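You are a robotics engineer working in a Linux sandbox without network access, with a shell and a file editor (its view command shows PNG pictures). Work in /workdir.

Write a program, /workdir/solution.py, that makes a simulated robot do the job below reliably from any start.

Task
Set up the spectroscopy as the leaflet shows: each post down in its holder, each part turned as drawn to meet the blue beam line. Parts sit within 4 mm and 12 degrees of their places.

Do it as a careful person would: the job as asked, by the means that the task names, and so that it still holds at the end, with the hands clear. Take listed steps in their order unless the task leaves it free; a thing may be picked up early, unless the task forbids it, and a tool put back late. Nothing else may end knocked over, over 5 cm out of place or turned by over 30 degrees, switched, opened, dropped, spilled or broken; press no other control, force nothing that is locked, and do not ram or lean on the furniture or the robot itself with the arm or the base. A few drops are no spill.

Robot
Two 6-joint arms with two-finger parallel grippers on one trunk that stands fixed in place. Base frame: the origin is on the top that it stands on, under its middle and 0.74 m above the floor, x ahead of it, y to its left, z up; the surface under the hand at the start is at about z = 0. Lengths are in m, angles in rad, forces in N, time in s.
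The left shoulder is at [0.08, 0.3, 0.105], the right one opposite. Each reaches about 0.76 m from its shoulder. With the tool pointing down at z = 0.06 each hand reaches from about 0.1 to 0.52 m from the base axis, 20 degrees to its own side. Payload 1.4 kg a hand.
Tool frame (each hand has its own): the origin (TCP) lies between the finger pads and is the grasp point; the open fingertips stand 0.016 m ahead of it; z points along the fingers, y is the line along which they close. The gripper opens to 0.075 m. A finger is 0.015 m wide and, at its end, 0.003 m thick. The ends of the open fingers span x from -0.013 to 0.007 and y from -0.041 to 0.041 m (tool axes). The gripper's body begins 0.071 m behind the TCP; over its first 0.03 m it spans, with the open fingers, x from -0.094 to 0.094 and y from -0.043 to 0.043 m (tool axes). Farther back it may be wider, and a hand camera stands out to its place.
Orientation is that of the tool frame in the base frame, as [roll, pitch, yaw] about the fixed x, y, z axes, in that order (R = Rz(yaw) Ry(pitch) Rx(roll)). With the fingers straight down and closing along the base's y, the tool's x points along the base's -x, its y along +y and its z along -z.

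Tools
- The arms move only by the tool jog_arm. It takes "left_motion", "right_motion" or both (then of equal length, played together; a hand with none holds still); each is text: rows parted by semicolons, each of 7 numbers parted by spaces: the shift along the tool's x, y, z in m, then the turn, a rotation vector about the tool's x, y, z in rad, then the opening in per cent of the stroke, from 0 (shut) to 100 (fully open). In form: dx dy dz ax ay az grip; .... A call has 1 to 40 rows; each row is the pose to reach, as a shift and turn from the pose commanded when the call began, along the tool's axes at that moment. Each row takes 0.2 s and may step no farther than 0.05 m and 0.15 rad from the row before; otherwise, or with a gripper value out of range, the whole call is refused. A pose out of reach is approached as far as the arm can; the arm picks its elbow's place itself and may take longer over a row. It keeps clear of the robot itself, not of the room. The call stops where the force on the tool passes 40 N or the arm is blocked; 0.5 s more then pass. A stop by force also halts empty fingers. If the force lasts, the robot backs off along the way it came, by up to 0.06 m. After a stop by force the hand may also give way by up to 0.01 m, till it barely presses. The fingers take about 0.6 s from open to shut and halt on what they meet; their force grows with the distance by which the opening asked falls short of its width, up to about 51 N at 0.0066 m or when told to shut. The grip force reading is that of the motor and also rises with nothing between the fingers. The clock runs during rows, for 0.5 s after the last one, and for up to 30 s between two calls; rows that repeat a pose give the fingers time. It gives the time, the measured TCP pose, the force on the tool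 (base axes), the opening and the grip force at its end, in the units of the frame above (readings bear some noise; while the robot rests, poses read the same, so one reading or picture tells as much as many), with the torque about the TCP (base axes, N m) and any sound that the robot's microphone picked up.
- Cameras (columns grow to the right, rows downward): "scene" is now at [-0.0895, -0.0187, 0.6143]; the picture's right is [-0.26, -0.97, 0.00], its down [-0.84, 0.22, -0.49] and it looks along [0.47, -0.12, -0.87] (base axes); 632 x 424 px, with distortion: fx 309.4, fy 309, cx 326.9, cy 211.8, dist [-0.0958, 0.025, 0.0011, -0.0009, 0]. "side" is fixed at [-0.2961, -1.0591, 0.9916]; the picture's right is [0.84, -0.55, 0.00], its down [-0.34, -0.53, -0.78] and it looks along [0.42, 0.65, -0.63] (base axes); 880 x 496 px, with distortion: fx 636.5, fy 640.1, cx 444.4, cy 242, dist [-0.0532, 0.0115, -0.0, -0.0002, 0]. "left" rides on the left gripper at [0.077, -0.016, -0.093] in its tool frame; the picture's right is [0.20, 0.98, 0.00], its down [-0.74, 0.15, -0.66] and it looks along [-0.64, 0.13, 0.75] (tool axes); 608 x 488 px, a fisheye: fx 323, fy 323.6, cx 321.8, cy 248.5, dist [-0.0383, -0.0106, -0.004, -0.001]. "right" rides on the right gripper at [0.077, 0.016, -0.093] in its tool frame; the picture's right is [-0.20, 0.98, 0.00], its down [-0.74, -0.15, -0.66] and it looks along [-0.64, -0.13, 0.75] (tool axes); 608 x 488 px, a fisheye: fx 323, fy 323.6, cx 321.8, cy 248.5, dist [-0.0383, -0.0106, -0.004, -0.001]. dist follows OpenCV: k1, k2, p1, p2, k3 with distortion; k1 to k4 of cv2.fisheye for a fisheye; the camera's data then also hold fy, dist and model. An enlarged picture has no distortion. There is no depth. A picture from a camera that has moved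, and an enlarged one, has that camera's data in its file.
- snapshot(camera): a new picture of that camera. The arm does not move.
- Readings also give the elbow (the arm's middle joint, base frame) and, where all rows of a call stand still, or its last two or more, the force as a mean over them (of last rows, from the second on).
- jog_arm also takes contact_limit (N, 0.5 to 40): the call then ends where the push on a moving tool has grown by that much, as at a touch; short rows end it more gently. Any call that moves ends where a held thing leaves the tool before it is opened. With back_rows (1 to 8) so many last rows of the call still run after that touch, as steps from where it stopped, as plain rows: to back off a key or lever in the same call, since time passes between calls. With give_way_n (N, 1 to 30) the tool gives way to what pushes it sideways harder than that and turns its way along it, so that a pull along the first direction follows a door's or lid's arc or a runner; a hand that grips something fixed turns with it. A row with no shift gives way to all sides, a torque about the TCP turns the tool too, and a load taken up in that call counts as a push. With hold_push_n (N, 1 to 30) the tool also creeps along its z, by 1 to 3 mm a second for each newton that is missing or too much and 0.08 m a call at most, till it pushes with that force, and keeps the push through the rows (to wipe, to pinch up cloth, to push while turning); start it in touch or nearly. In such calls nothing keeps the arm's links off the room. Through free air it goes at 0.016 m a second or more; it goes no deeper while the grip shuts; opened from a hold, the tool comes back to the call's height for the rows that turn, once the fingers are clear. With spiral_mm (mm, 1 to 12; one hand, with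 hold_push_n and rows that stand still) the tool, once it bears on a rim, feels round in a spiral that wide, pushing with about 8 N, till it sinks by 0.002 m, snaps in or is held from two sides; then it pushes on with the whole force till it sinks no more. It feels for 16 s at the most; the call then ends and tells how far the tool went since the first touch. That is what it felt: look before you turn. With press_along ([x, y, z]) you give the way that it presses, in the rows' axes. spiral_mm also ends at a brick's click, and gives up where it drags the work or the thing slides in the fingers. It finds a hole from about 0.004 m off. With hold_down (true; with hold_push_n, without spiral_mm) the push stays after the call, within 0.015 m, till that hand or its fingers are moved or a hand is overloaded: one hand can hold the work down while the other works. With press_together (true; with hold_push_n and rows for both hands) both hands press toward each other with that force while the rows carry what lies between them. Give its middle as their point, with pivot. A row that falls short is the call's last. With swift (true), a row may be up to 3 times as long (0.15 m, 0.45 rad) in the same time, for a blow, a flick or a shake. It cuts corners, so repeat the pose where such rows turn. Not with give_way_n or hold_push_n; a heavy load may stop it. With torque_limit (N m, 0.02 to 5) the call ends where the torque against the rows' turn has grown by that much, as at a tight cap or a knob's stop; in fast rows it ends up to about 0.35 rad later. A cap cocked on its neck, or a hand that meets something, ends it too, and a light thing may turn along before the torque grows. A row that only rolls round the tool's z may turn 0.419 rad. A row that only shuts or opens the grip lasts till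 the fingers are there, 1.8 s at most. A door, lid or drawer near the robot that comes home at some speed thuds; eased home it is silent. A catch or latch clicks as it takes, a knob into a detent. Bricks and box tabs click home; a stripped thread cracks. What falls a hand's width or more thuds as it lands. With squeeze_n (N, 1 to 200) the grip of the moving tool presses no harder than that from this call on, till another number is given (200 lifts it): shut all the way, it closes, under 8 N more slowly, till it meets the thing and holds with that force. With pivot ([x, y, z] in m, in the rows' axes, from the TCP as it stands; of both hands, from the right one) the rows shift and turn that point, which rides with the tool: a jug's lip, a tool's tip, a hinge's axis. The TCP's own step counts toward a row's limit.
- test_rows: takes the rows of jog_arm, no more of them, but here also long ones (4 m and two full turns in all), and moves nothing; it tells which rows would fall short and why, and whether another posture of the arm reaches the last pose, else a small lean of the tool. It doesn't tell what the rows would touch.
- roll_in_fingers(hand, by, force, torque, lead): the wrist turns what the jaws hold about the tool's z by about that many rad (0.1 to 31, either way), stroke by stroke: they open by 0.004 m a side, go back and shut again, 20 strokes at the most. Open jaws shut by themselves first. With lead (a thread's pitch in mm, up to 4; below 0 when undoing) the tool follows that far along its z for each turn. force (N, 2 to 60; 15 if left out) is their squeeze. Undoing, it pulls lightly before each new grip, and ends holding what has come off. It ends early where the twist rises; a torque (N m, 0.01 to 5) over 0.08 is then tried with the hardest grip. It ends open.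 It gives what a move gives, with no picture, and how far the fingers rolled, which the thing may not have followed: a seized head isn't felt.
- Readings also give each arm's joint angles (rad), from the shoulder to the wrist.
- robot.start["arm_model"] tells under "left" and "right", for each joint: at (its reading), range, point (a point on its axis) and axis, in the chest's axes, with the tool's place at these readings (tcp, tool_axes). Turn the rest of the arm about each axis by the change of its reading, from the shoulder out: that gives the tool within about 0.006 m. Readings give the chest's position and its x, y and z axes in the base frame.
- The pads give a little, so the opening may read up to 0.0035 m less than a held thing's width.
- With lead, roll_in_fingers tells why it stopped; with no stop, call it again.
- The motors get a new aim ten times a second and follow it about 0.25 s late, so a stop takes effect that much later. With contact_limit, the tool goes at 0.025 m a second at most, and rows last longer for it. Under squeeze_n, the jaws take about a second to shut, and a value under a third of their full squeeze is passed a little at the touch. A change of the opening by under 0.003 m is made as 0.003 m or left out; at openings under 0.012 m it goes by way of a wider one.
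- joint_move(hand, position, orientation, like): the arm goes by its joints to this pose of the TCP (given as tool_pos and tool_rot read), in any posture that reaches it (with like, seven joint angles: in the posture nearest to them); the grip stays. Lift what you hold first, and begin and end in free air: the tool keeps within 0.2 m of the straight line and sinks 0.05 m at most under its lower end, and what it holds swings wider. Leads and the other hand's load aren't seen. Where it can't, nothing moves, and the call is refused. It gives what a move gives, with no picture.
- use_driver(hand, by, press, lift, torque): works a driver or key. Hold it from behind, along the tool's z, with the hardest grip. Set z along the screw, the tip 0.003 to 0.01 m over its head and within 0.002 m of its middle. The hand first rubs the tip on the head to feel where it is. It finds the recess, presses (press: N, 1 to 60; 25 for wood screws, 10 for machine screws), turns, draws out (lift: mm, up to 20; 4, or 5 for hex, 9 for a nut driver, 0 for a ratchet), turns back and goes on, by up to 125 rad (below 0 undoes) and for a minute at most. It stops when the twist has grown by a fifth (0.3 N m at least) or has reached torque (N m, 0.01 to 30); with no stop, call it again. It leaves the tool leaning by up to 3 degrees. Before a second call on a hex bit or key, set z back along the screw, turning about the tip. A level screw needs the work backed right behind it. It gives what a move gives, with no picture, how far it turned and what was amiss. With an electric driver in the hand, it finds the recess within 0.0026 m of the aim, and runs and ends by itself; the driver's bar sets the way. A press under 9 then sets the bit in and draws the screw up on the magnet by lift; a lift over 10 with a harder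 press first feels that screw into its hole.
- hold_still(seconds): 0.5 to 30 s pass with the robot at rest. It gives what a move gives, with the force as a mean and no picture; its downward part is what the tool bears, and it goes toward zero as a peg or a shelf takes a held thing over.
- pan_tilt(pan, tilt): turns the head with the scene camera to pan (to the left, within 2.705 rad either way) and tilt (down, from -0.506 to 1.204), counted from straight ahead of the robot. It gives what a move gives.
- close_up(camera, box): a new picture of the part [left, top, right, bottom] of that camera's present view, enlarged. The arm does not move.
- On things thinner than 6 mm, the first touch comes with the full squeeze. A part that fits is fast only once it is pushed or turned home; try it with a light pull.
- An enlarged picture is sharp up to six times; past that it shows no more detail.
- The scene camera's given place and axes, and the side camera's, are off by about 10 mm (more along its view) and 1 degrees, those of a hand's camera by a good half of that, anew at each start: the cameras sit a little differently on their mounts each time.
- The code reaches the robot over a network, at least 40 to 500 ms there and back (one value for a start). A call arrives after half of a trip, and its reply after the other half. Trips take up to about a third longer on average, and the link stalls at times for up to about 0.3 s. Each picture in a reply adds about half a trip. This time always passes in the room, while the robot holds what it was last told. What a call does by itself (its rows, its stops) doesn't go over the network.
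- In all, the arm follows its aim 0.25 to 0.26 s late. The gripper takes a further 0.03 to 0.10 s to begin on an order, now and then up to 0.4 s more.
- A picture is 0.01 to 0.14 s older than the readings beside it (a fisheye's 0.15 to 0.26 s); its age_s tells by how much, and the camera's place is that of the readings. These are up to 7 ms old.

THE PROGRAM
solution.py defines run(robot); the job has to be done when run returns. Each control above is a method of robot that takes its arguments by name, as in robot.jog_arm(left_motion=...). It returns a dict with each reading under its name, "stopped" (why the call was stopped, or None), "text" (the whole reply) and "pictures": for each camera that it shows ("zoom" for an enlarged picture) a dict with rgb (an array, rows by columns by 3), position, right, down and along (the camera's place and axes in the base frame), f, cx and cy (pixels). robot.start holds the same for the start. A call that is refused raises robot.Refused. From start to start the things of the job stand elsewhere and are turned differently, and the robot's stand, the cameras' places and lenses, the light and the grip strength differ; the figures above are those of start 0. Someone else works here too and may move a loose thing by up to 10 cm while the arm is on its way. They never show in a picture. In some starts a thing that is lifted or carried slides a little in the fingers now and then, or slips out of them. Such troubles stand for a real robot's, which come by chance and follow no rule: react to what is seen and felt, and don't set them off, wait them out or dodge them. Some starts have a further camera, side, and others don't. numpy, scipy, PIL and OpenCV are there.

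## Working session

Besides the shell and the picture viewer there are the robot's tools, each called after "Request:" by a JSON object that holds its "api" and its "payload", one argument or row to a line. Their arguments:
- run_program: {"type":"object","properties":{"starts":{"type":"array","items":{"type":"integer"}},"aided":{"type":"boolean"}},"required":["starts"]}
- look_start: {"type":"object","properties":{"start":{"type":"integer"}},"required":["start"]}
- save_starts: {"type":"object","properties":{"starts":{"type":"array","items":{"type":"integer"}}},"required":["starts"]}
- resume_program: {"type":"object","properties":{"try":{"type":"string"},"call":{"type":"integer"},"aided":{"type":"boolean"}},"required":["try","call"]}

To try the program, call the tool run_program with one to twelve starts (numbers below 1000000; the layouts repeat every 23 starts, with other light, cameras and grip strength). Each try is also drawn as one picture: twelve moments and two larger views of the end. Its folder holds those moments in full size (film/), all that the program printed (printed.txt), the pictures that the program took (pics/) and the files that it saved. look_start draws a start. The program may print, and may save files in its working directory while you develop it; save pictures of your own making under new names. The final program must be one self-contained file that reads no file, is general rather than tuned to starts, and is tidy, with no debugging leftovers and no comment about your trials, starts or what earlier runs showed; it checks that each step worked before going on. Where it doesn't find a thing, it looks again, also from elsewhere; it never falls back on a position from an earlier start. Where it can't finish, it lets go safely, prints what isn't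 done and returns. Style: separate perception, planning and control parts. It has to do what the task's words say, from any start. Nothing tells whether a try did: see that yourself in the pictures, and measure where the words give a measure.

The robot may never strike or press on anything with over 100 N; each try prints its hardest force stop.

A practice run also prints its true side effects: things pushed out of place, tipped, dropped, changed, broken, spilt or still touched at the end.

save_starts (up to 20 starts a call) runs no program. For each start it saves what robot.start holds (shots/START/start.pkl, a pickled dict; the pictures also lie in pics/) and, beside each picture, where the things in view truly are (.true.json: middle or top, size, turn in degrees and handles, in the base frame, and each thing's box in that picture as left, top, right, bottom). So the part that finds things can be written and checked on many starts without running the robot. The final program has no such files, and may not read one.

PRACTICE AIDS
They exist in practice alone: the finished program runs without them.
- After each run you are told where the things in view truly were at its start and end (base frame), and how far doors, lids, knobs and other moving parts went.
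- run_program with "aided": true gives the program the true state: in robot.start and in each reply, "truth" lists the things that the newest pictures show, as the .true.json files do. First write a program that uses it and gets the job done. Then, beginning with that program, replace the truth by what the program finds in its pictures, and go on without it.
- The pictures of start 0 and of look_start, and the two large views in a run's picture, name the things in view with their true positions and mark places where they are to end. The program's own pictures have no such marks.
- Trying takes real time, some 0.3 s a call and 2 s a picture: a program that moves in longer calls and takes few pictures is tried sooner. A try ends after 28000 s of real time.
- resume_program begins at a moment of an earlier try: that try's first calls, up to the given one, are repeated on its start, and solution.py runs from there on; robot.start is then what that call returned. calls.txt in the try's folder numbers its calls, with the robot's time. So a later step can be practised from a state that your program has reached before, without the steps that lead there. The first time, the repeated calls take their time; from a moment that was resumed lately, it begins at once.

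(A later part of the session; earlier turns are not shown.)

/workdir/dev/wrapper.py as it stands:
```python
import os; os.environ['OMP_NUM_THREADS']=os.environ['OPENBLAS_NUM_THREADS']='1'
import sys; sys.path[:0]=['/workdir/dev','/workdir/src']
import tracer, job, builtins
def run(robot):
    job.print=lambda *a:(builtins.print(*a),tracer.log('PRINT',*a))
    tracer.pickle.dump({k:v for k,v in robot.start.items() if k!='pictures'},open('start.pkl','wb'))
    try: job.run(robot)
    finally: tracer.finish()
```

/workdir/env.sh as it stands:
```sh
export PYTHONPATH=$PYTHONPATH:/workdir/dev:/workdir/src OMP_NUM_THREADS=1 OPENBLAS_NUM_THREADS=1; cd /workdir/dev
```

Request:
{"api": "run_program", "payload": {
  "starts": [161,162,163,164,165,166,167,168]
}}

```text
start 161: the program ran to its end; ended at 2718 s after 1242 calls; force stops 0; side effects: none; picture: runs/034_start161/film.png
truly, at the start (base frame, m): spectroscopy breadboard middle [0.283, -0.108, 0.028], turned 12.0 degrees; cell cradle middle [0.566, 0.136, 0.036], turned -91.0 degrees; red mirror middle [0.455, 0.279, 0.022], turned 169.0 degrees; cube table middle [0.213, 0.138, 0.035], turned 149.0 degrees; red mirror middle [0.361, -0.296, 0.022], turned -50.0 degrees; green detector middle [0.578, -0.434, 0.053], turned -3.0 degrees; blue collimator middle [0.329, 0.29, 0.046], turned -154.0 degrees; gold waveplate middle [0.081, 0.176, 0.048], turned -23.0 degrees; black iris middle [0.137, -0.319, 0.051], turned -92.0 degrees; red mirror middle [0.153, -0.457, 0.022], turned 133.0 degrees; polarising cube middle [0.292, -0.527, 0.01], turned -100.0 degrees; vapour cell middle [0.356, -0.624, 0.013], turned -130.0 degrees; heater jacket middle [0.479, -0.548, 0.016], turned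 121.0 degrees; optics stand middle [0.375, 0.135, 0.013], turned -90.0 degrees; cell rest middle [0.29, -0.425, 0.007], turned -90.0 degrees; optics stand middle [0.408, -0.417, 0.013], turned -90.0 degrees
truly, at the end (base frame, m): spectroscopy breadboard middle [0.283, -0.108, 0.028], turned 12.0 degrees; cell cradle middle [0.227, -0.046, 0.061], turned -169.0 degrees; red mirror middle [0.424, -0.173, 0.074], turned -122.0 degrees; cube table middle [0.309, -0.029, 0.061], turned 104.0 degrees; red mirror middle [0.138, -0.064, 0.074], turned 101.0 degrees; green detector middle [0.324, -0.097, 0.078], turned -169.0 degrees; blue collimator middle [0.181, -0.202, 0.072], turned 102.0 degrees; gold waveplate middle [0.26, -0.186, 0.074], turned -79.0 degrees; black iris middle [0.335, -0.171, 0.076], turned -79.0 degrees; red mirror middle [0.387, 0.008, 0.074], turned -33.0 degrees; polarising cube middle [0.31, -0.028, 0.101], turned 14.0 degrees; vapour cell middle [0.227, -0.045, 0.103], turned 11.0 degrees; heater jacket middle [0.227, -0.046, 0.104], turned -169.0 degrees
the cradle is not where it was
the cube did not go in
the cube did not go in
All parts are set up.

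start 162: the program ran to its end; ended at 1469 s after 782 calls; force stops 0; side effects: none; picture: runs/034_start162/film.png
truly, at the start (base frame, m): spectroscopy breadboard middle [0.303, 0.034, 0.028], turned 177.0 degrees; cell cradle middle [0.158, 0.448, 0.036], turned -17.0 degrees; red mirror middle [0.35, 0.203, 0.022], turned 142.0 degrees; cube table middle [0.536, 0.419, 0.035], turned 62.0 degrees; red mirror middle [0.449, -0.363, 0.022], turned -18.0 degrees; green detector middle [0.252, -0.123, 0.053], turned -144.0 degrees; blue collimator middle [0.208, 0.35, 0.046], turned 20.0 degrees; gold waveplate middle [0.558, 0.323, 0.048], turned -81.0 degrees; black iris middle [0.28, -0.295, 0.051], turned 28.0 degrees; red mirror middle [0.562, -0.204, 0.022], turned 152.0 degrees; polarising cube middle [0.156, -0.284, 0.01], turned 45.0 degrees; vapour cell middle [0.128, -0.198, 0.013], turned 163.0 degrees; heater jacket middle [0.347, -0.377, 0.016], turned -122.0 degrees; optics stand middle [0.375, 0.335, 0.013], turned -90.0 degrees; optics stand middle [0.423, -0.203, 0.013], turned -89.0 degrees; cell rest middle [0.29, -0.225, 0.007], turned -90.0 degrees
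truly, at the end (base frame, m): spectroscopy breadboard middle [0.303, 0.034, 0.028], turned 177.0 degrees; cell cradle middle [0.341, -0.04, 0.061], turned -3.0 degrees; red mirror middle [0.173, -0.051, 0.074], turned 130.0 degrees; cube table middle [0.257, -0.035, 0.061], turned 86.0 degrees; red mirror middle [0.432, -0.045, 0.074], turned -92.0 degrees; green detector middle [0.261, 0.034, 0.078], turned -3.0 degrees; blue collimator middle [0.426, 0.1, 0.072], turned -93.0 degrees; gold waveplate middle [0.345, 0.104, 0.074], turned -93.0 degrees; black iris middle [0.269, 0.108, 0.076], turned 87.0 degrees; red mirror middle [0.183, 0.132, 0.074], turned 42.0 degrees; polarising cube middle [0.257, -0.035, 0.101], turned 176.0 degrees; vapour cell middle [0.341, -0.041, 0.102], turned 177.0 degrees; heater jacket middle [0.34, -0.041, 0.103], turned 177.0 degrees; optics stand middle [0.375, 0.335, 0.013], turned -90.0 degrees
there is no free path
there is no free path
there is no free path
there is no free path
there is no free path
All parts are set up.

start 163: the program ran to its end; ended at 1277 s after 687 calls; force stops 0; side effects: none; picture: runs/034_start163/film.png
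truly, at the start (base frame, m): spectroscopy breadboard middle [0.249, 0.017, 0.028], turned -13.0 degrees; cell cradle middle [0.388, 0.346, 0.036], turned -170.0 degrees; red mirror middle [0.277, 0.239, 0.041], turned 149.0 degrees; cube table middle [0.557, 0.27, 0.035], turned 131.0 degrees; red mirror middle [0.347, -0.137, 0.023], turned -58.0 degrees; green detector middle [0.265, -0.385, 0.053], turned 117.0 degrees; blue collimator middle [0.466, 0.121, 0.046], turned 153.0 degrees; gold waveplate middle [0.313, 0.416, 0.048], turned 58.0 degrees; black iris middle [0.521, -0.265, 0.051], turned 54.0 degrees; red mirror middle [0.534, -0.429, 0.022], turned 112.0 degrees; polarising cube middle [0.454, -0.099, 0.01], turned -177.0 degrees; vapour cell middle [0.18, -0.248, 0.013], turned 54.0 degrees; heater jacket middle [0.534, -0.325, 0.016], turned 15.0 degrees; optics stand middle [0.383, 0.267, 0.013], turned -82.0 degrees; optics stand middle [0.408, -0.267, 0.013], turned -90.0 degrees; cell rest middle [0.29, -0.275, 0.007], turned -90.0 degrees
truly, at the end (base frame, m): spectroscopy breadboard middle [0.249, 0.017, 0.028], turned -13.0 degrees; cell cradle middle [0.225, 0.097, 0.061], turned 166.0 degrees; red mirror middle [0.136, 0.118, 0.074], turned 77.0 degrees; cube table middle [0.306, 0.078, 0.061], turned 77.0 degrees; red mirror middle [0.391, 0.079, 0.074], turned -57.0 degrees; green detector middle [0.291, 0.01, 0.078], turned 167.0 degrees; blue collimator middle [0.117, -0.026, 0.072], turned 77.0 degrees; gold waveplate middle [0.196, -0.044, 0.074], turned -103.0 degrees; black iris middle [0.27, -0.061, 0.076], turned 77.0 degrees; red mirror middle [0.35, -0.1, 0.074], turned -148.0 degrees; polarising cube middle [0.306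, 0.078, 0.101], turned 167.0 degrees; vapour cell middle [0.224, 0.096, 0.103], turned -14.0 degrees; heater jacket middle [0.225, 0.097, 0.104], turned 166.0 degrees; cell rest middle [0.29, -0.275, 0.007], turned -90.0 degrees
All parts are set up.

start 164: the program ran to its end; ended at 1461 s after 723 calls; force stops 0; side effects: none; picture: runs/034_start164/film.png
truly, at the start (base frame, m): spectroscopy breadboard middle [0.258, -0.031, 0.028], turned -6.0 degrees; cell cradle middle [0.172, 0.367, 0.036], turned -36.0 degrees; red mirror middle [0.379, 0.365, 0.022], turned 34.0 degrees; cube table middle [0.293, 0.381, 0.035], turned -61.0 degrees; red mirror middle [0.53, -0.429, 0.022], turned 168.0 degrees; green detector middle [0.29, -0.22, 0.053], turned 104.0 degrees; blue collimator middle [0.174, 0.22, 0.046], turned -40.0 degrees; gold waveplate middle [0.476, 0.109, 0.048], turned -93.0 degrees; black iris middle [0.478, -0.114, 0.051], turned -149.0 degrees; red mirror middle [0.512, -0.332, 0.022], turned 58.0 degrees; polarising cube middle [0.44, -0.455, 0.01], turned -107.0 degrees; vapour cell middle [0.201, -0.367, 0.013], turned 31.0 degrees; heater jacket middle [0.401, -0.219, 0.016], turned -3.0 degrees; optics stand middle [0.408, -0.317, 0.013], turned -90.0 degrees; optics stand middle [0.375, 0.235, 0.013], turned -90.0 degrees; cell rest middle [0.29, -0.325, 0.007], turned -90.0 degrees
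truly, at the end (base frame, m): spectroscopy breadboard middle [0.258, -0.031, 0.028], turned -6.0 degrees; cell cradle middle [0.223, 0.045, 0.061], turned -6.0 degrees; red mirror middle [0.133, 0.055, 0.074], turned 84.0 degrees; cube table middle [0.307, 0.037, 0.061], turned -7.0 degrees; red mirror middle [0.373, -0.135, 0.074], turned -141.0 degrees; green detector middle [0.3, -0.033, 0.078], turned 175.0 degrees; blue collimator middle [0.132, -0.09, 0.072], turned 84.0 degrees; gold waveplate middle [0.213, -0.098, 0.074], turned -96.0 degrees; black iris middle [0.288, -0.106, 0.076], turned -96.0 degrees; red mirror middle [0.392, 0.048, 0.074], turned -50.0 degrees; polarising cube middle [0.307, 0.037, 0.101], turned -7.0 degrees; vapour cell middle [0.223, 0.045, 0.102], turned 174.0 degrees; heater jacket middle [0.224, 0.045, 0.103], turned -6.0 degrees; optics stand middle [0.375, 0.235, 0.013], turned -90.0 degrees
All parts are set up.

start 165: the program ran to its end; ended at 1406 s after 772 calls; force stops 0; side effects: none; picture: runs/034_start165/film.png
truly, at the start (base frame, m): spectroscopy breadboard middle [0.333, 0.228, 0.028], turned -95.0 degrees; cell cradle middle [0.489, 0.568, 0.036], turned 151.0 degrees; red mirror middle [0.113, 0.521, 0.022], turned -49.0 degrees; cube table middle [0.382, 0.451, 0.035], turned -167.0 degrees; red mirror middle [0.365, 0.024, 0.053], turned 99.0 degrees; green detector middle [0.39, -0.142, 0.053], turned -121.0 degrees; blue collimator middle [0.183, 0.451, 0.046], turned -137.0 degrees; gold waveplate middle [0.291, 0.652, 0.048], turned 9.0 degrees; black iris middle [0.485, 0.187, 0.051], turned -90.0 degrees; red mirror middle [0.131, -0.027, 0.022], turned -119.0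 degrees; polarising cube middle [0.167, 0.116, 0.01], turned 15.0 degrees; vapour cell middle [0.527, -0.028, 0.013], turned 72.0 degrees; heater jacket middle [0.425, -0.241, 0.016], turned -96.0 degrees; spectroscopy leaflet middle [0.62, 0.262, 0.133], turned -91.0 degrees; optics stand middle [0.375, 0.535, 0.013], turned -90.0 degrees; optics stand middle [0.407, -0.017, 0.013], turned -90.0 degrees
truly, at the end (base frame, m): spectroscopy breadboard middle [0.333, 0.228, 0.028], turned -95.0 degrees; cell cradle middle [0.409, 0.263, 0.061], turned -96.0 degrees; red mirror middle [0.413, 0.095, 0.074], turned -140.0 degrees; cube table middle [0.401, 0.179, 0.061], turned 85.0 degrees; red mirror middle [0.417, 0.354, 0.074], turned -6.0 degrees; green detector middle [0.331, 0.186, 0.078], turned 85.0 degrees; blue collimator middle [0.273, 0.353, 0.072], turned -6.0 degrees; gold waveplate middle [0.265, 0.272, 0.074], turned -5.0 degrees; black iris middle [0.258, 0.197, 0.076], turned 175.0 degrees; red mirror middle [0.229, 0.112, 0.074], turned 129.0 degrees; polarising cube middle [0.401, 0.179, 0.101], turned -95.0 degrees; vapour cell middle [0.41, 0.262, 0.103], turned 85.0 degrees; heater jacket middle [0.409, 0.263, 0.104], turned -95.0 degrees; spectroscopy leaflet middle [0.62, 0.262, 0.133], turned -91.0 degrees; optics stand middle [0.375, 0.535, 0.013], turned -90.0 degrees
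All parts are set up.

start 166: the program ran to its end; ended at 1145 s after 723 calls; force stops 0; side effects: none; picture: runs/034_start166/film.png
truly, at the start (base frame, m): spectroscopy breadboard middle [0.282, 0.063, 0.028], turned -171.0 degrees; cell cradle middle [0.455, 0.335, 0.04], turned -90.0 degrees; red mirror middle [0.238, 0.454, 0.022], turned -36.0 degrees; cube table middle [0.416, 0.443, 0.035], turned 9.0 degrees; red mirror middle [0.209, -0.324, 0.022], turned 164.0 degrees; green detector middle [0.348, -0.39, 0.053], turned -130.0 degrees; blue collimator middle [0.523, 0.369, 0.046], turned 77.0 degrees; gold waveplate middle [0.226, 0.282, 0.048], turned 21.0 degrees; black iris middle [0.333, -0.111, 0.051], turned -165.0 degrees; red mirror middle [0.544, -0.218, 0.022], turned 99.0 degrees; polarising cube middle [0.204, -0.145, 0.01], turned 109.0 degrees; vapour cell middle [0.255, -0.208, 0.02], turned -88.0 degrees; heater jacket middle [0.265, -0.441, 0.016], turned 68.0 degrees; optics stand middle [0.375, 0.335, 0.013], turned -90.0 degrees; optics stand middle [0.408, -0.217, 0.013], turned -90.0 degrees; cell rest middle [0.255, -0.208, 0.007], turned -88.0 degrees
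truly, at the end (base frame, m): spectroscopy breadboard middle [0.282, 0.063, 0.028], turned -171.0 degrees; cell cradle middle [0.334, -0.002, 0.061], turned -171.0 degrees; red mirror middle [0.425, 0.012, 0.074], turned -82.0 degrees; cube table middle [0.251, -0.015, 0.061], turned -83.0 degrees; red mirror middle [0.172, -0.048, 0.074], turned 144.0 degrees; green detector middle [0.24, 0.054, 0.078], turned 9.0 degrees; blue collimator middle [0.388, 0.153, 0.072], turned -81.0 degrees; gold waveplate middle [0.308, 0.14, 0.074], turned -81.0 degrees; black iris middle [0.233, 0.128, 0.076], turned 99.0 degrees; red mirror middle [0.144, 0.134, 0.074], turned 54.0 degrees; polarising cube middle [0.251, -0.014, 0.101], turned -173.0 degrees; vapour cell middle [0.335, -0.002, 0.102], turned -171.0 degrees; heater jacket middle [0.335, -0.002, 0.103], turned -171.0 degrees
the mirror slipped out of the fingers
All parts are set up.

start 167: the program ran to its end; ended at 1479 s after 810 calls; force stops 0; side effects: none; picture: runs/034_start167/film.png
truly, at the start (base frame, m): spectroscopy breadboard middle [0.33, -0.14, 0.028], turned -90.0 degrees; cell cradle middle [0.593, 0.15, 0.036], turned -42.0 degrees; red mirror middle [0.099, 0.141, 0.022], turned 173.0 degrees; cube table middle [0.385, 0.058, 0.035], turned 25.0 degrees; red mirror middle [0.169, -0.389, 0.022], turned -16.0 degrees; green detector middle [0.48, -0.534, 0.053], turned -89.0 degrees; blue collimator middle [0.263, 0.264, 0.046], turned -90.0 degrees; gold waveplate middle [0.134, -0.126, 0.048], turned 162.0 degrees; black iris middle [0.277, -0.341, 0.051], turned -148.0 degrees; red mirror middle [0.262, -0.549, 0.022], turned -71.0 degrees; polarising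 cube middle [0.439, -0.319, 0.01], turned -130.0 degrees; vapour cell middle [0.607, -0.431, 0.013], turned 10.0 degrees; heater jacket middle [0.422, -0.576, 0.016], turned -75.0 degrees; optics stand middle [0.375, 0.135, 0.013], turned -90.0 degrees; cell rest middle [0.29, -0.425, 0.007], turned -90.0 degrees; optics stand middle [0.408, -0.417, 0.013], turned -90.0 degrees
truly, at the end (base frame, m): spectroscopy breadboard middle [0.33, -0.14, 0.028], turned -90.0 degrees; cell cradle middle [0.402, -0.098, 0.061], turned -90.0 degrees; red mirror middle [0.422, -0.264, 0.074], turned -134.0 degrees; cube table middle [0.402, -0.182, 0.061], turned -1.0 degrees; red mirror middle [0.238, -0.265, 0.074], turned 135.0 degrees; green detector middle [0.333, -0.182, 0.078], turned 90.0 degrees; blue collimator middle [0.258, -0.021, 0.072], turned 0.0 degrees; gold waveplate middle [0.258, -0.102, 0.074], turned 180.0 degrees; black iris middle [0.258, -0.178, 0.076], turned 180.0 degrees; red mirror middle [0.402, -0.007, 0.074], turned 0.0 degrees; polarising cube middle [0.402, -0.182, 0.101], turned -91.0 degrees; vapour cell middle [0.403, -0.098, 0.102], turned 90.0 degrees; heater jacket middle [0.403, -0.098, 0.103], turned 91.0 degrees; cell rest middle [0.29, -0.425, 0.007], turned -90.0 degrees; optics stand middle [0.408, -0.417, 0.013], turned -90.0 degrees
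the cube lies differently than planned for
All parts are set up.

start 168: the program ran to its end; ended at 1303 s after 794 calls; force stops 0; side effects: none; picture: runs/034_start168/film.png
truly, at the start (base frame, m): spectroscopy breadboard middle [0.33, 0.26, 0.028], turned -90.0 degrees; cell cradle middle [0.6, 0.596, 0.036], turned -63.0 degrees; red mirror middle [0.408, 0.645, 0.022], turned -94.0 degrees; cube table middle [0.138, 0.642, 0.035], turned -2.0 degrees; red mirror middle [0.293, -0.159, 0.022], turned 32.0 degrees; green detector middle [0.413, 0.055, 0.053], turned 38.0 degrees; blue collimator middle [0.396, 0.444, 0.046], turned -179.0 degrees; gold waveplate middle [0.141, 0.431, 0.048], turned 132.0 degrees; black iris middle [0.287, 0.046, 0.051], turned 103.0 degrees; red mirror middle [0.56, -0.038, 0.022], turned 21.0 degrees; polarising cube middle [0.472, 0.203, 0.01], turned 97.0 degrees; vapour cell middle [0.075, 0.154, 0.013], turned 16.0 degrees; heater jacket middle [0.402, -0.14, 0.016], turned 116.0 degrees; spectroscopy leaflet middle [0.616, 0.303, 0.133], turned -94.0 degrees; optics stand middle [0.375, 0.535, 0.013], turned -90.0 degrees; optics stand middle [0.401, -0.017, 0.013], turned -86.0 degrees
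truly, at the end (base frame, m): spectroscopy breadboard middle [0.33, 0.26, 0.028], turned -90.0 degrees; cell cradle middle [0.402, 0.302, 0.061], turned -90.0 degrees; red mirror middle [0.422, 0.135, 0.074], turned -135.0 degrees; cube table middle [0.402, 0.218, 0.061], turned -90.0 degrees; red mirror middle [0.402, 0.393, 0.074], turned 0.0 degrees; green detector middle [0.332, 0.218, 0.078], turned 90.0 degrees; blue collimator middle [0.258, 0.379, 0.072], turned 0.0 degrees; gold waveplate middle [0.258, 0.298, 0.074], turned 0.0 degrees; black iris middle [0.258, 0.222, 0.076], turned -179.0 degrees; red mirror middle [0.238, 0.135, 0.074], turned 134.0 degrees; polarising cube middle [0.402, 0.218, 0.101], turned 90.0 degrees; vapour cell middle [0.403, 0.302, 0.102], turned -89.0 degrees; heater jacket middle [0.403, 0.302, 0.103], turned -89.0 degrees
the mirror slipped out of the fingers
the mirror lies differently than planned for
All parts are set up.
```

```bash
cd /workdir; ls runs/034_start161 | head; tail -5 runs/034_start161/calls.txt | cut -c1-200; grep -c . runs/034_start161/calls.txt; awk '{print $3}' runs/034_start161/calls.txt | sort | uniq -c | sort -rn | head -5; sed -n '300,303p' runs/034_start161/calls.txt | cut -c1-200
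```

```text
calls.txt
film
film.png
pics
printed.txt
solution.py
1238 2703.9 s test_rows
1239 2710.4 s jog_arm
1240 2710.8 s snapshot
1241 2713.1 s test_rows
1242 2717.7 s jog_arm
1242
   1242 s
300 673.7 s snapshot
301 679.5 s jog_arm
302 679.9 s snapshot
303 683.6 s jog_arm
```

View /workdir/runs/034_start161/film.png

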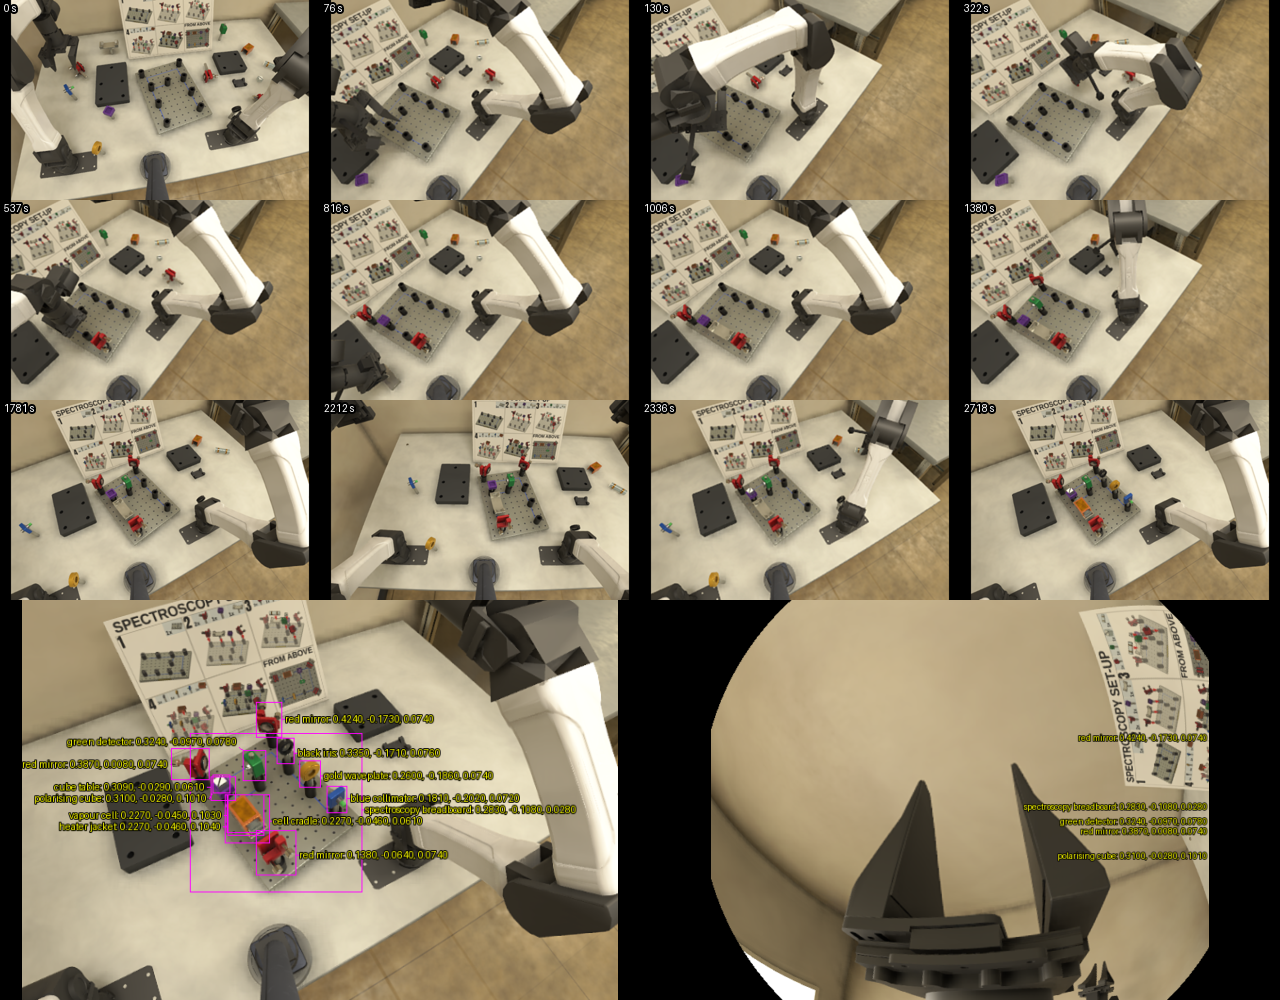

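```bash
cd /workdir; cp dev/wrapper.py solution.py
```

```text
(no output)
```

Request:
{"api": "run_program", "payload": {
  "starts": [161,162,169,170,171,172,176,177]
}}

```text
start 161: the program ran to its end; ended at 1505 s after 730 calls; force stops 0; side effects: none; picture: runs/035_start161/film.png
truly, at the start (base frame, m): spectroscopy breadboard middle [0.283, -0.108, 0.028], turned 12.0 degrees; cell cradle middle [0.566, 0.136, 0.036], turned -91.0 degrees; red mirror middle [0.455, 0.279, 0.022], turned 169.0 degrees; cube table middle [0.213, 0.138, 0.035], turned 149.0 degrees; red mirror middle [0.361, -0.296, 0.022], turned -50.0 degrees; green detector middle [0.578, -0.434, 0.053], turned -3.0 degrees; blue collimator middle [0.329, 0.29, 0.046], turned -154.0 degrees; gold waveplate middle [0.081, 0.176, 0.048], turned -23.0 degrees; black iris middle [0.137, -0.319, 0.051], turned -92.0 degrees; red mirror middle [0.153, -0.457, 0.022], turned 133.0 degrees; polarising cube middle [0.292, -0.527, 0.01], turned -100.0 degrees; vapour cell middle [0.356, -0.624, 0.013], turned -130.0 degrees; heater jacket middle [0.479, -0.548, 0.016], turned 121.0 degrees; optics stand middle [0.375, 0.135, 0.013], turned -90.0 degrees; cell rest middle [0.29, -0.425, 0.007], turned -90.0 degrees; optics stand middle [0.408, -0.417, 0.013], turned -90.0 degrees
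truly, at the end (base frame, m): spectroscopy breadboard middle [0.283, -0.108, 0.028], turned 12.0 degrees; cell cradle middle [0.227, -0.046, 0.061], turned -169.0 degrees; red mirror middle [0.424, -0.172, 0.074], turned -124.0 degrees; cube table middle [0.309, -0.029, 0.061], turned 102.0 degrees; red mirror middle [0.138, -0.064, 0.074], turned 101.0 degrees; green detector middle [0.323, -0.097, 0.078], turned -168.0 degrees; blue collimator middle [0.181, -0.203, 0.072], turned 102.0 degrees; gold waveplate middle [0.26, -0.186, 0.074], turned -78.0 degrees; black iris middle [0.335, -0.171, 0.076], turned -79.0 degrees; red mirror middle [0.387, 0.008, 0.074], turned -34.0 degrees; polarising cube middle [0.309, -0.029, 0.101], turned 12.0 degrees; vapour cell middle [0.227, -0.046, 0.102], turned 11.0 degrees; heater jacket middle [0.227, -0.046, 0.103], turned -169.0 degrees
the mirror lies differently than planned for
All parts are set up.

start 162: the program ran to its end; ended at 1216 s after 663 calls; force stops 0; side effects: none; picture: runs/035_start162/film.png
truly, at the start (base frame, m): spectroscopy breadboard middle [0.303, 0.034, 0.028], turned 177.0 degrees; cell cradle middle [0.158, 0.448, 0.036], turned -17.0 degrees; red mirror middle [0.35, 0.203, 0.022], turned 142.0 degrees; cube table middle [0.536, 0.419, 0.035], turned 62.0 degrees; red mirror middle [0.449, -0.363, 0.022], turned -18.0 degrees; green detector middle [0.252, -0.123, 0.053], turned -144.0 degrees; blue collimator middle [0.208, 0.35, 0.046], turned 20.0 degrees; gold waveplate middle [0.558, 0.323, 0.048], turned -81.0 degrees; black iris middle [0.28, -0.295, 0.051], turned 28.0 degrees; red mirror middle [0.562, -0.204, 0.022], turned 152.0 degrees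; polarising cube middle [0.156, -0.284, 0.01], turned 45.0 degrees; vapour cell middle [0.128, -0.198, 0.013], turned 163.0 degrees; heater jacket middle [0.347, -0.377, 0.016], turned -122.0 degrees; optics stand middle [0.375, 0.335, 0.013], turned -90.0 degrees; optics stand middle [0.423, -0.203, 0.013], turned -89.0 degrees; cell rest middle [0.29, -0.225, 0.007], turned -90.0 degrees
truly, at the end (base frame, m): spectroscopy breadboard middle [0.303, 0.034, 0.028], turned 177.0 degrees; cell cradle middle [0.341, -0.04, 0.061], turned -3.0 degrees; red mirror middle [0.174, -0.051, 0.074], turned 131.0 degrees; cube table middle [0.257, -0.035, 0.061], turned 86.0 degrees; red mirror middle [0.432, -0.045, 0.074], turned -93.0 degrees; green detector middle [0.261, 0.034, 0.078], turned -3.0 degrees; blue collimator middle [0.426, 0.1, 0.072], turned -93.0 degrees; gold waveplate middle [0.345, 0.104, 0.074], turned -93.0 degrees; black iris middle [0.269, 0.108, 0.076], turned 87.0 degrees; red mirror middle [0.183, 0.133, 0.074], turned 42.0 degrees; polarising cube middle [0.257, -0.036, 0.101], turned 176.0 degrees; vapour cell middle [0.341, -0.041, 0.102], turned 177.0 degrees; heater jacket middle [0.341, -0.041, 0.103], turned 177.0 degrees; optics stand middle [0.375, 0.335, 0.013], turned -90.0 degrees
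All parts are set up.

start 169: the program ran to its end; ended at 1213 s after 649 calls; force stops 0; side effects: none; picture: runs/035_start169/film.png
truly, at the start (base frame, m): spectroscopy breadboard middle [0.266, 0.057, 0.028], turned 178.0 degrees; cell cradle middle [0.559, 0.289, 0.036], turned -6.0 degrees; red mirror middle [0.291, 0.383, 0.022], turned 32.0 degrees; cube table middle [0.216, 0.231, 0.035], turned 146.0 degrees; red mirror middle [0.394, -0.321, 0.049], turned -130.0 degrees; green detector middle [0.212, -0.257, 0.053], turned 33.0 degrees; blue collimator middle [0.594, 0.35, 0.046], turned -88.0 degrees; gold waveplate middle [0.143, 0.237, 0.048], turned 46.0 degrees; black iris middle [0.391, -0.435, 0.051], turned -74.0 degrees; red mirror middle [0.532, -0.308, 0.026], turned 76.0 degrees; polarising cube middle [0.313, -0.1, 0.01], turned -11.0 degrees; vapour cell middle [0.247, -0.144, 0.013], turned 78.0 degrees; heater jacket middle [0.246, -0.473, 0.016], turned 96.0 degrees; optics stand middle [0.375, 0.285, 0.013], turned -90.0 degrees; optics stand middle [0.405, -0.248, 0.013], turned -90.0 degrees; cell rest middle [0.29, -0.275, 0.007], turned -90.0 degrees
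truly, at the end (base frame, m): spectroscopy breadboard middle [0.266, 0.057, 0.028], turned 178.0 degrees; cell cradle middle [0.305, -0.017, 0.061], turned -2.0 degrees; red mirror middle [0.145, 0.154, 0.074], turned 43.0 degrees; cube table middle [0.221, -0.013, 0.061], turned -93.0 degrees; red mirror middle [0.396, -0.021, 0.074], turned -92.0 degrees; green detector middle [0.224, 0.056, 0.078], turned -3.0 degrees; blue collimator middle [0.388, 0.124, 0.072], turned -93.0 degrees; gold waveplate middle [0.307, 0.127, 0.074], turned 87.0 degrees; black iris middle [0.231, 0.13, 0.076], turned 88.0 degrees; red mirror middle [0.137, -0.03, 0.074], turned 133.0 degrees; polarising cube middle [0.221, -0.014, 0.101], turned -3.0 degrees; vapour cell middle [0.305, -0.018, 0.103], turned -2.0 degrees; heater jacket middle [0.305, -0.018, 0.104], turned 178.0 degrees; optics stand middle [0.375, 0.285, 0.013], turned -90.0 degrees
All parts are set up.

start 170: the program ran to its end; ended at 1608 s after 769 calls; force stops 0; side effects: none; picture: runs/035_start170/film.png
truly, at the start (base frame, m): spectroscopy breadboard middle [0.294, -0.148, 0.028], turned -81.0 degrees; cell cradle middle [0.6, 0.131, 0.036], turned -17.0 degrees; red mirror middle [0.419, 0.235, 0.022], turned 142.0 degrees; cube table middle [0.252, 0.262, 0.035], turned -32.0 degrees; red mirror middle [0.087, -0.462, 0.022], turned 50.0 degrees; green detector middle [0.335, -0.608, 0.053], turned -16.0 degrees; blue collimator middle [0.184, 0.23, 0.046], turned 143.0 degrees; gold waveplate middle [0.464, 0.001, 0.048], turned 56.0 degrees; black iris middle [0.341, -0.423, 0.051], turned -169.0 degrees; red mirror middle [0.421, -0.517, 0.022], turned 157.0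 degrees; polarising cube middle [0.469, -0.219, 0.01], turned -54.0 degrees; vapour cell middle [0.555, -0.439, 0.013], turned 115.0 degrees; heater jacket middle [0.201, -0.402, 0.016], turned -121.0 degrees; optics stand middle [0.375, 0.135, 0.013], turned -90.0 degrees; cell rest middle [0.29, -0.425, 0.007], turned -90.0 degrees; optics stand middle [0.408, -0.417, 0.013], turned -90.0 degrees
truly, at the end (base frame, m): spectroscopy breadboard middle [0.294, -0.148, 0.028], turned -81.0 degrees; cell cradle middle [0.358, -0.095, 0.061], turned 98.0 degrees; red mirror middle [0.344, -0.005, 0.074], turned 8.0 degrees; cube table middle [0.371, -0.178, 0.061], turned 9.0 degrees; red mirror middle [0.404, -0.257, 0.074], turned -125.0 degrees; green detector middle [0.303, -0.189, 0.078], turned 99.0 degrees; blue collimator middle [0.204, -0.042, 0.072], turned 9.0 degrees; gold waveplate middle [0.216, -0.122, 0.074], turned 9.0 degrees; black iris middle [0.229, -0.197, 0.076], turned -171.0 degrees; red mirror middle [0.223, -0.286, 0.074], turned 144.0 degrees; polarising cube middle [0.371, -0.178, 0.101], turned -81.0 degrees; vapour cell middle [0.359, -0.096, 0.102], turned -82.0 degrees; heater jacket middle [0.359, -0.095, 0.103], turned -82.0 degrees
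All parts are set up.

start 171: the program ran to its end; ended at 1534 s after 838 calls; force stops 0; side effects: none; picture: runs/035_start171/film.png
truly, at the start (base frame, m): spectroscopy breadboard middle [0.249, 0.089, 0.028], turned -169.0 degrees; cell cradle middle [0.455, 0.335, 0.04], turned -90.0 degrees; red mirror middle [0.201, 0.327, 0.022], turned 86.0 degrees; cube table middle [0.539, 0.433, 0.035], turned 120.0 degrees; red mirror middle [0.16, -0.158, 0.022], turned 8.0 degrees; green detector middle [0.475, -0.333, 0.053], turned -2.0 degrees; blue collimator middle [0.376, 0.492, 0.046], turned 169.0 degrees; gold waveplate middle [0.295, 0.29, 0.052], turned -90.0 degrees; black iris middle [0.388, -0.093, 0.051], turned -4.0 degrees; red mirror middle [0.327, -0.138, 0.022], turned -135.0 degrees; polarising cube middle [0.141, -0.242, 0.01], turned -140.0 degrees; vapour cell middle [0.353, -0.455, 0.013], turned -25.0 degrees; heater jacket middle [0.295, -0.321, 0.016], turned -73.0 degrees; optics stand middle [0.375, 0.335, 0.013], turned -90.0 degrees; optics stand middle [0.408, -0.217, 0.013], turned -90.0 degrees; cell rest middle [0.29, -0.225, 0.007], turned -90.0 degrees
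truly, at the end (base frame, m): spectroscopy breadboard middle [0.249, 0.089, 0.028], turned -169.0 degrees; cell cradle middle [0.304, 0.026, 0.061], turned -168.0 degrees; red mirror middle [0.109, 0.155, 0.074], turned 55.0 degrees; cube table middle [0.222, 0.01, 0.061], turned 101.0 degrees; red mirror middle [0.145, -0.025, 0.074], turned 146.0 degrees; green detector middle [0.208, 0.078, 0.078], turned 12.0 degrees; blue collimator middle [0.352, 0.182, 0.072], turned -78.0 degrees; gold waveplate middle [0.272, 0.167, 0.074], turned -79.0 degrees; black iris middle [0.198, 0.152, 0.076], turned -79.0 degrees; red mirror middle [0.394, 0.044, 0.074], turned -79.0 degrees; polarising cube middle [0.222, 0.01, 0.101], turned -169.0 degrees; vapour cell middle [0.304, 0.025, 0.102], turned 11.0 degrees; heater jacket middle [0.304, 0.025, 0.103], turned 12.0 degrees; optics stand middle [0.375, 0.335, 0.013], turned -90.0 degrees
the hand was held up on its way to the mirror
All parts are set up.

start 172: the program ran to its end; ended at 1246 s after 748 calls; force stops 0; side effects: none; picture: runs/035_start172/film.png
truly, at the start (base frame, m): spectroscopy breadboard middle [0.296, -0.033, 0.028], turned -3.0 degrees; cell cradle middle [0.168, 0.238, 0.036], turned 36.0 degrees; red mirror middle [0.189, 0.35, 0.022], turned 169.0 degrees; cube table middle [0.397, 0.347, 0.035], turned 166.0 degrees; red mirror middle [0.19, -0.241, 0.022], turned 103.0 degrees; green detector middle [0.476, -0.196, 0.053], turned 58.0 degrees; blue collimator middle [0.571, 0.272, 0.046], turned -67.0 degrees; gold waveplate middle [0.332, 0.13, 0.048], turned 179.0 degrees; black iris middle [0.174, -0.327, 0.051], turned 173.0 degrees; red mirror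 middle [0.197, -0.46, 0.022], turned 4.0 degrees; polarising cube middle [0.534, -0.433, 0.01], turned -9.0 degrees; vapour cell middle [0.36, -0.563, 0.013], turned 96.0 degrees; heater jacket middle [0.366, -0.431, 0.016], turned -15.0 degrees; optics stand middle [0.375, 0.235, 0.013], turned -90.0 degrees; cell rest middle [0.29, -0.325, 0.007], turned -90.0 degrees; optics stand middle [0.408, -0.317, 0.013], turned -90.0 degrees
truly, at the end (base frame, m): spectroscopy breadboard middle [0.296, -0.033, 0.028], turned -3.0 degrees; cell cradle middle [0.258, 0.041, 0.061], turned -3.0 degrees; red mirror middle [0.426, 0.052, 0.074], turned -48.0 degrees; cube table middle [0.342, 0.037, 0.061], turned 176.0 degrees; red mirror middle [0.167, 0.046, 0.074], turned 86.0 degrees; green detector middle [0.338, -0.033, 0.078], turned 177.0 degrees; blue collimator middle [0.173, -0.098, 0.072], turned 87.0 degrees; gold waveplate middle [0.254, -0.103, 0.074], turned -93.0 degrees; black iris middle [0.33, -0.107, 0.076], turned 86.0 degrees; red mirror middle [0.416, -0.132, 0.074], turned -138.0 degrees; polarising cube middle [0.342, 0.036, 0.101], turned -4.0 degrees; vapour cell middle [0.258, 0.041, 0.102], turned -2.0 degrees; heater jacket middle [0.258, 0.042, 0.103], turned -2.0 degrees; cell rest middle [0.29, -0.325, 0.007], turned -90.0 degrees; optics stand middle [0.408, -0.317, 0.013], turned -90.0 degrees
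the mirror is not where it was
All parts are set up.

start 176: the program ran to its end; ended at 1642 s after 973 calls; force stops 0; side effects: none; picture: runs/035_start176/film.png
truly, at the start (base frame, m): spectroscopy breadboard middle [0.307, 0.077, 0.028], turned -91.0 degrees; cell cradle middle [0.451, 0.329, 0.04], turned -89.0 degrees; red mirror middle [0.344, 0.492, 0.022], turned -171.0 degrees; cube table middle [0.472, 0.194, 0.035], turned -92.0 degrees; red mirror middle [0.196, -0.252, 0.022], turned -170.0 degrees; green detector middle [0.204, -0.152, 0.053], turned -100.0 degrees; blue collimator middle [0.621, 0.373, 0.046], turned -49.0 degrees; gold waveplate middle [0.524, 0.332, 0.048], turned 168.0 degrees; black iris middle [0.303, -0.345, 0.051], turned 98.0 degrees; red mirror middle [0.194, -0.385, 0.022], turned 59.0 degrees; polarising cube middle [0.456, -0.078, 0.01], turned -81.0 degrees; vapour cell middle [0.296, -0.217, 0.02], turned -116.0 degrees; heater jacket middle [0.109, -0.127, 0.016], turned 38.0 degrees; optics stand middle [0.371, 0.328, 0.013], turned -89.0 degrees; optics stand middle [0.408, -0.217, 0.013], turned -90.0 degrees; cell rest middle [0.296, -0.217, 0.007], turned -116.0 degrees
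truly, at the end (base frame, m): spectroscopy breadboard middle [0.307, 0.077, 0.028], turned -91.0 degrees; cell cradle middle [0.38, 0.118, 0.061], turned 88.0 degrees; red mirror middle [0.381, 0.209, 0.074], turned -1.0 degrees; cube table middle [0.379, 0.034, 0.061], turned -90.0 degrees; red mirror middle [0.397, -0.049, 0.074], turned -136.0 degrees; green detector middle [0.309, 0.035, 0.078], turned 89.0 degrees; blue collimator middle [0.237, 0.197, 0.072], turned -1.0 degrees; gold waveplate middle [0.236, 0.116, 0.074], turned 179.0 degrees; black iris middle [0.235, 0.04, 0.076], turned 179.0 degrees; red mirror middle [0.213, -0.046, 0.074], turned 134.0 degrees; polarising cube middle [0.379, 0.034, 0.101], turned -90.0 degrees; vapour cell middle [0.381, 0.118, 0.102], turned -91.0 degrees; heater jacket middle [0.38, 0.118, 0.103], turned -91.0 degrees; optics stand middle [0.371, 0.328, 0.013], turned -89.0 degrees
the hand was held up on its way to the mirror
the mirror slipped out of the fingers
All parts are set up.

start 177: the program ran to its end; ended at 1558 s after 875 calls; force stops 0; side effects: none; picture: runs/035_start177/film.png
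truly, at the start (base frame, m): spectroscopy breadboard middle [0.265, 0.141, 0.028], turned 177.0 degrees; cell cradle middle [0.188, 0.53, 0.036], turned -26.0 degrees; red mirror middle [0.54, 0.455, 0.022], turned -136.0 degrees; cube table middle [0.292, 0.616, 0.035], turned -160.0 degrees; red mirror middle [0.161, -0.069, 0.022], turned -66.0 degrees; green detector middle [0.419, -0.024, 0.053], turned 173.0 degrees; blue collimator middle [0.455, 0.517, 0.046], turned 91.0 degrees; gold waveplate middle [0.142, 0.358, 0.048], turned -57.0 degrees; black iris middle [0.264, -0.334, 0.051], turned 29.0 degrees; red mirror middle [0.292, -0.04, 0.022], turned 116.0 degrees; polarising cube middle [0.34, -0.22, 0.01], turned 28.0 degrees; vapour cell middle [0.471, 0.168, 0.013], turned 113.0 degrees; heater jacket middle [0.565, -0.161, 0.016], turned 97.0 degrees; optics stand middle [0.375, 0.435, 0.013], turned -90.0 degrees; optics stand middle [0.408, -0.117, 0.013], turned -90.0 degrees; cell rest middle [0.29, -0.125, 0.007], turned -90.0 degrees
truly, at the end (base frame, m): spectroscopy breadboard middle [0.265, 0.141, 0.028], turned 177.0 degrees; cell cradle middle [0.303, 0.066, 0.061], turned -3.0 degrees; red mirror middle [0.146, 0.239, 0.074], turned 42.0 degrees; cube table middle [0.22, 0.071, 0.061], turned 177.0 degrees; red mirror middle [0.395, 0.061, 0.074], turned -93.0 degrees; green detector middle [0.223, 0.14, 0.078], turned -4.0 degrees; blue collimator middle [0.388, 0.206, 0.072], turned -92.0 degrees; gold waveplate middle [0.307, 0.21, 0.074], turned -93.0 degrees; black iris middle [0.231, 0.214, 0.076], turned 87.0 degrees; red mirror middle [0.136, 0.055, 0.074], turned 132.0 degrees; polarising cube middle [0.22, 0.071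, 0.101], turned 178.0 degrees; vapour cell middle [0.304, 0.066, 0.103], turned 178.0 degrees; heater jacket middle [0.304, 0.066, 0.104], turned -3.0 degrees
the cell slipped out of the fingers
All parts are set up.
```

```bash
cd /workdir; . ./env.sh; cp /workdir/built_034.py /workdir/solution.py; cat pc.py; awk '$2>1330 && $2<2340 && ($4=="snapshot" || $4=="pan_tilt") {printf "%s:%s%s ", $1,$2,($4=="pan_tilt"?"H":"")}' ../runs/034_start161/calls.txt
```

```text
"""python pc.py run t0 t1 [crop]: the hand pictures that a run took between two robot times"""
import cv2,numpy as np,glob,sys
d='/workdir/runs/'+sys.argv[1]; calls=[l.split() for l in open(d+'/calls.txt') if 'snapshot' in l or 'close_up' in l]
fs=sorted(glob.glob(d+'/pics/*.png'),key=lambda f:int(f.split('/')[-1].split('_')[0])); fs=fs[len(fs)-len(calls):]
S=[(c,f) for c,f in zip(calls,fs) if float(sys.argv[2])<=float(c[1])<=float(sys.argv[3]) and ('left' in f or 'right' in f)][:8]; print([(c[0],c[1],f.split('/')[-1]) for c,f in S])
h=int(sys.argv[4]) if len(sys.argv)>4 else 120
ims=[cv2.resize(cv2.imread(f)[max(0,184-h):184+h,max(0,320-h):320+h],(360,360),interpolation=cv2.INTER_CUBIC) for c,f in S]; n=min(4,len(ims)); ims+=[ims[0]*0]*(-len(ims)%n)
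cv2.imwrite('/workdir/pics/a.png',np.vstack([np.hstack(ims[k:k+n]) for k in range(0,len(ims),n)]))
622:1350.1 631:1368.0 636:1375.2 643:1389.6 649:1400.0 651:1404.2 657:1418.6 664:1435.5 670:1449.9 677:1466.8 685:1486.3 689:1495.6 698:1517.6 706:1536.8 712:1551.1 718:1565.4 726:1584.9 731:1596.5 735:1605.6 741:1619.7 745:1629.0 752:1645.8 756:1655.5 764:1675.0 769:1686.6 777:1706.8 781:1716.2 788:1733.2 795:1750.4 799:1759.6 805:1776.7H 806:1777.1 809:1780.2H 810:1780.6 815:1789.9 817:1794.2 824:1811.1 832:1830.3 839:1847.0 848:1868.9 856:1888.2 864:1907.4 872:1926.8 880:1946.4 886:1960.8 893:1978.0 897:1987.4 901:1996.5 908:2013.6 915:2030.8 923:2050.0 931:2069.5 938:2086.6 945:2103.8 952:2120.5 957:2132.7 964:2149.7 972:2169.1 977:2181.0 982:2192.8 989:2211.9H 990:2212.3 993:2215.5H 994:2215.9 999:2225.0 1001:2229.3 1005:2238.5 1012:2255.5 1017:2267.5 1021:2277.1 1025:2286.5 1036:2311.3 1043:2324.0 1048:2331.6 
```

```bash
cd /workdir; . ./env.sh; python - <<'E'
import cv2,numpy as np,glob
d='/workdir/runs/034_start161'; calls=[l.split() for l in open(d+'/calls.txt') if 'snapshot' in l or 'close_up' in l]
fs=sorted(glob.glob(d+'/pics/*.png'),key=lambda f:int(f.split('/')[-1].split('_')[0])); print(len(calls),len(fs),fs[-1])
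byn={int(f.split('/')[-1].split('_')[0]):f for f in fs}
want=[631,636,643,649,651,657,664,670,685,706,735,799,815,817,824,880,999,1001,1005,1012,1017,1021,1025,1036]
off=len(fs)-len(calls); ims=[]
for c,f in zip(calls,fs[off:]):
    if int(c[0]) in want:
        im=cv2.resize(cv2.imread(f)[184-70:184+70,320-70:320+70],(256,256),interpolation=cv2.INTER_CUBIC); cv2.putText(im,c[1]+' '+f.split('_')[-1][:1],(3,14),0,.5,(0,255,255),1); ims.append(im)
ims+=[ims[0]*0]*(-len(ims)%6)
cv2.imwrite('/workdir/pics/a.png',np.vstack([np.hstack(ims[k:k+6]) for k in range(0,len(ims),6)]))
E
```

```text
241 245 /workdir/runs/034_start161/pics/1304_right.png
```

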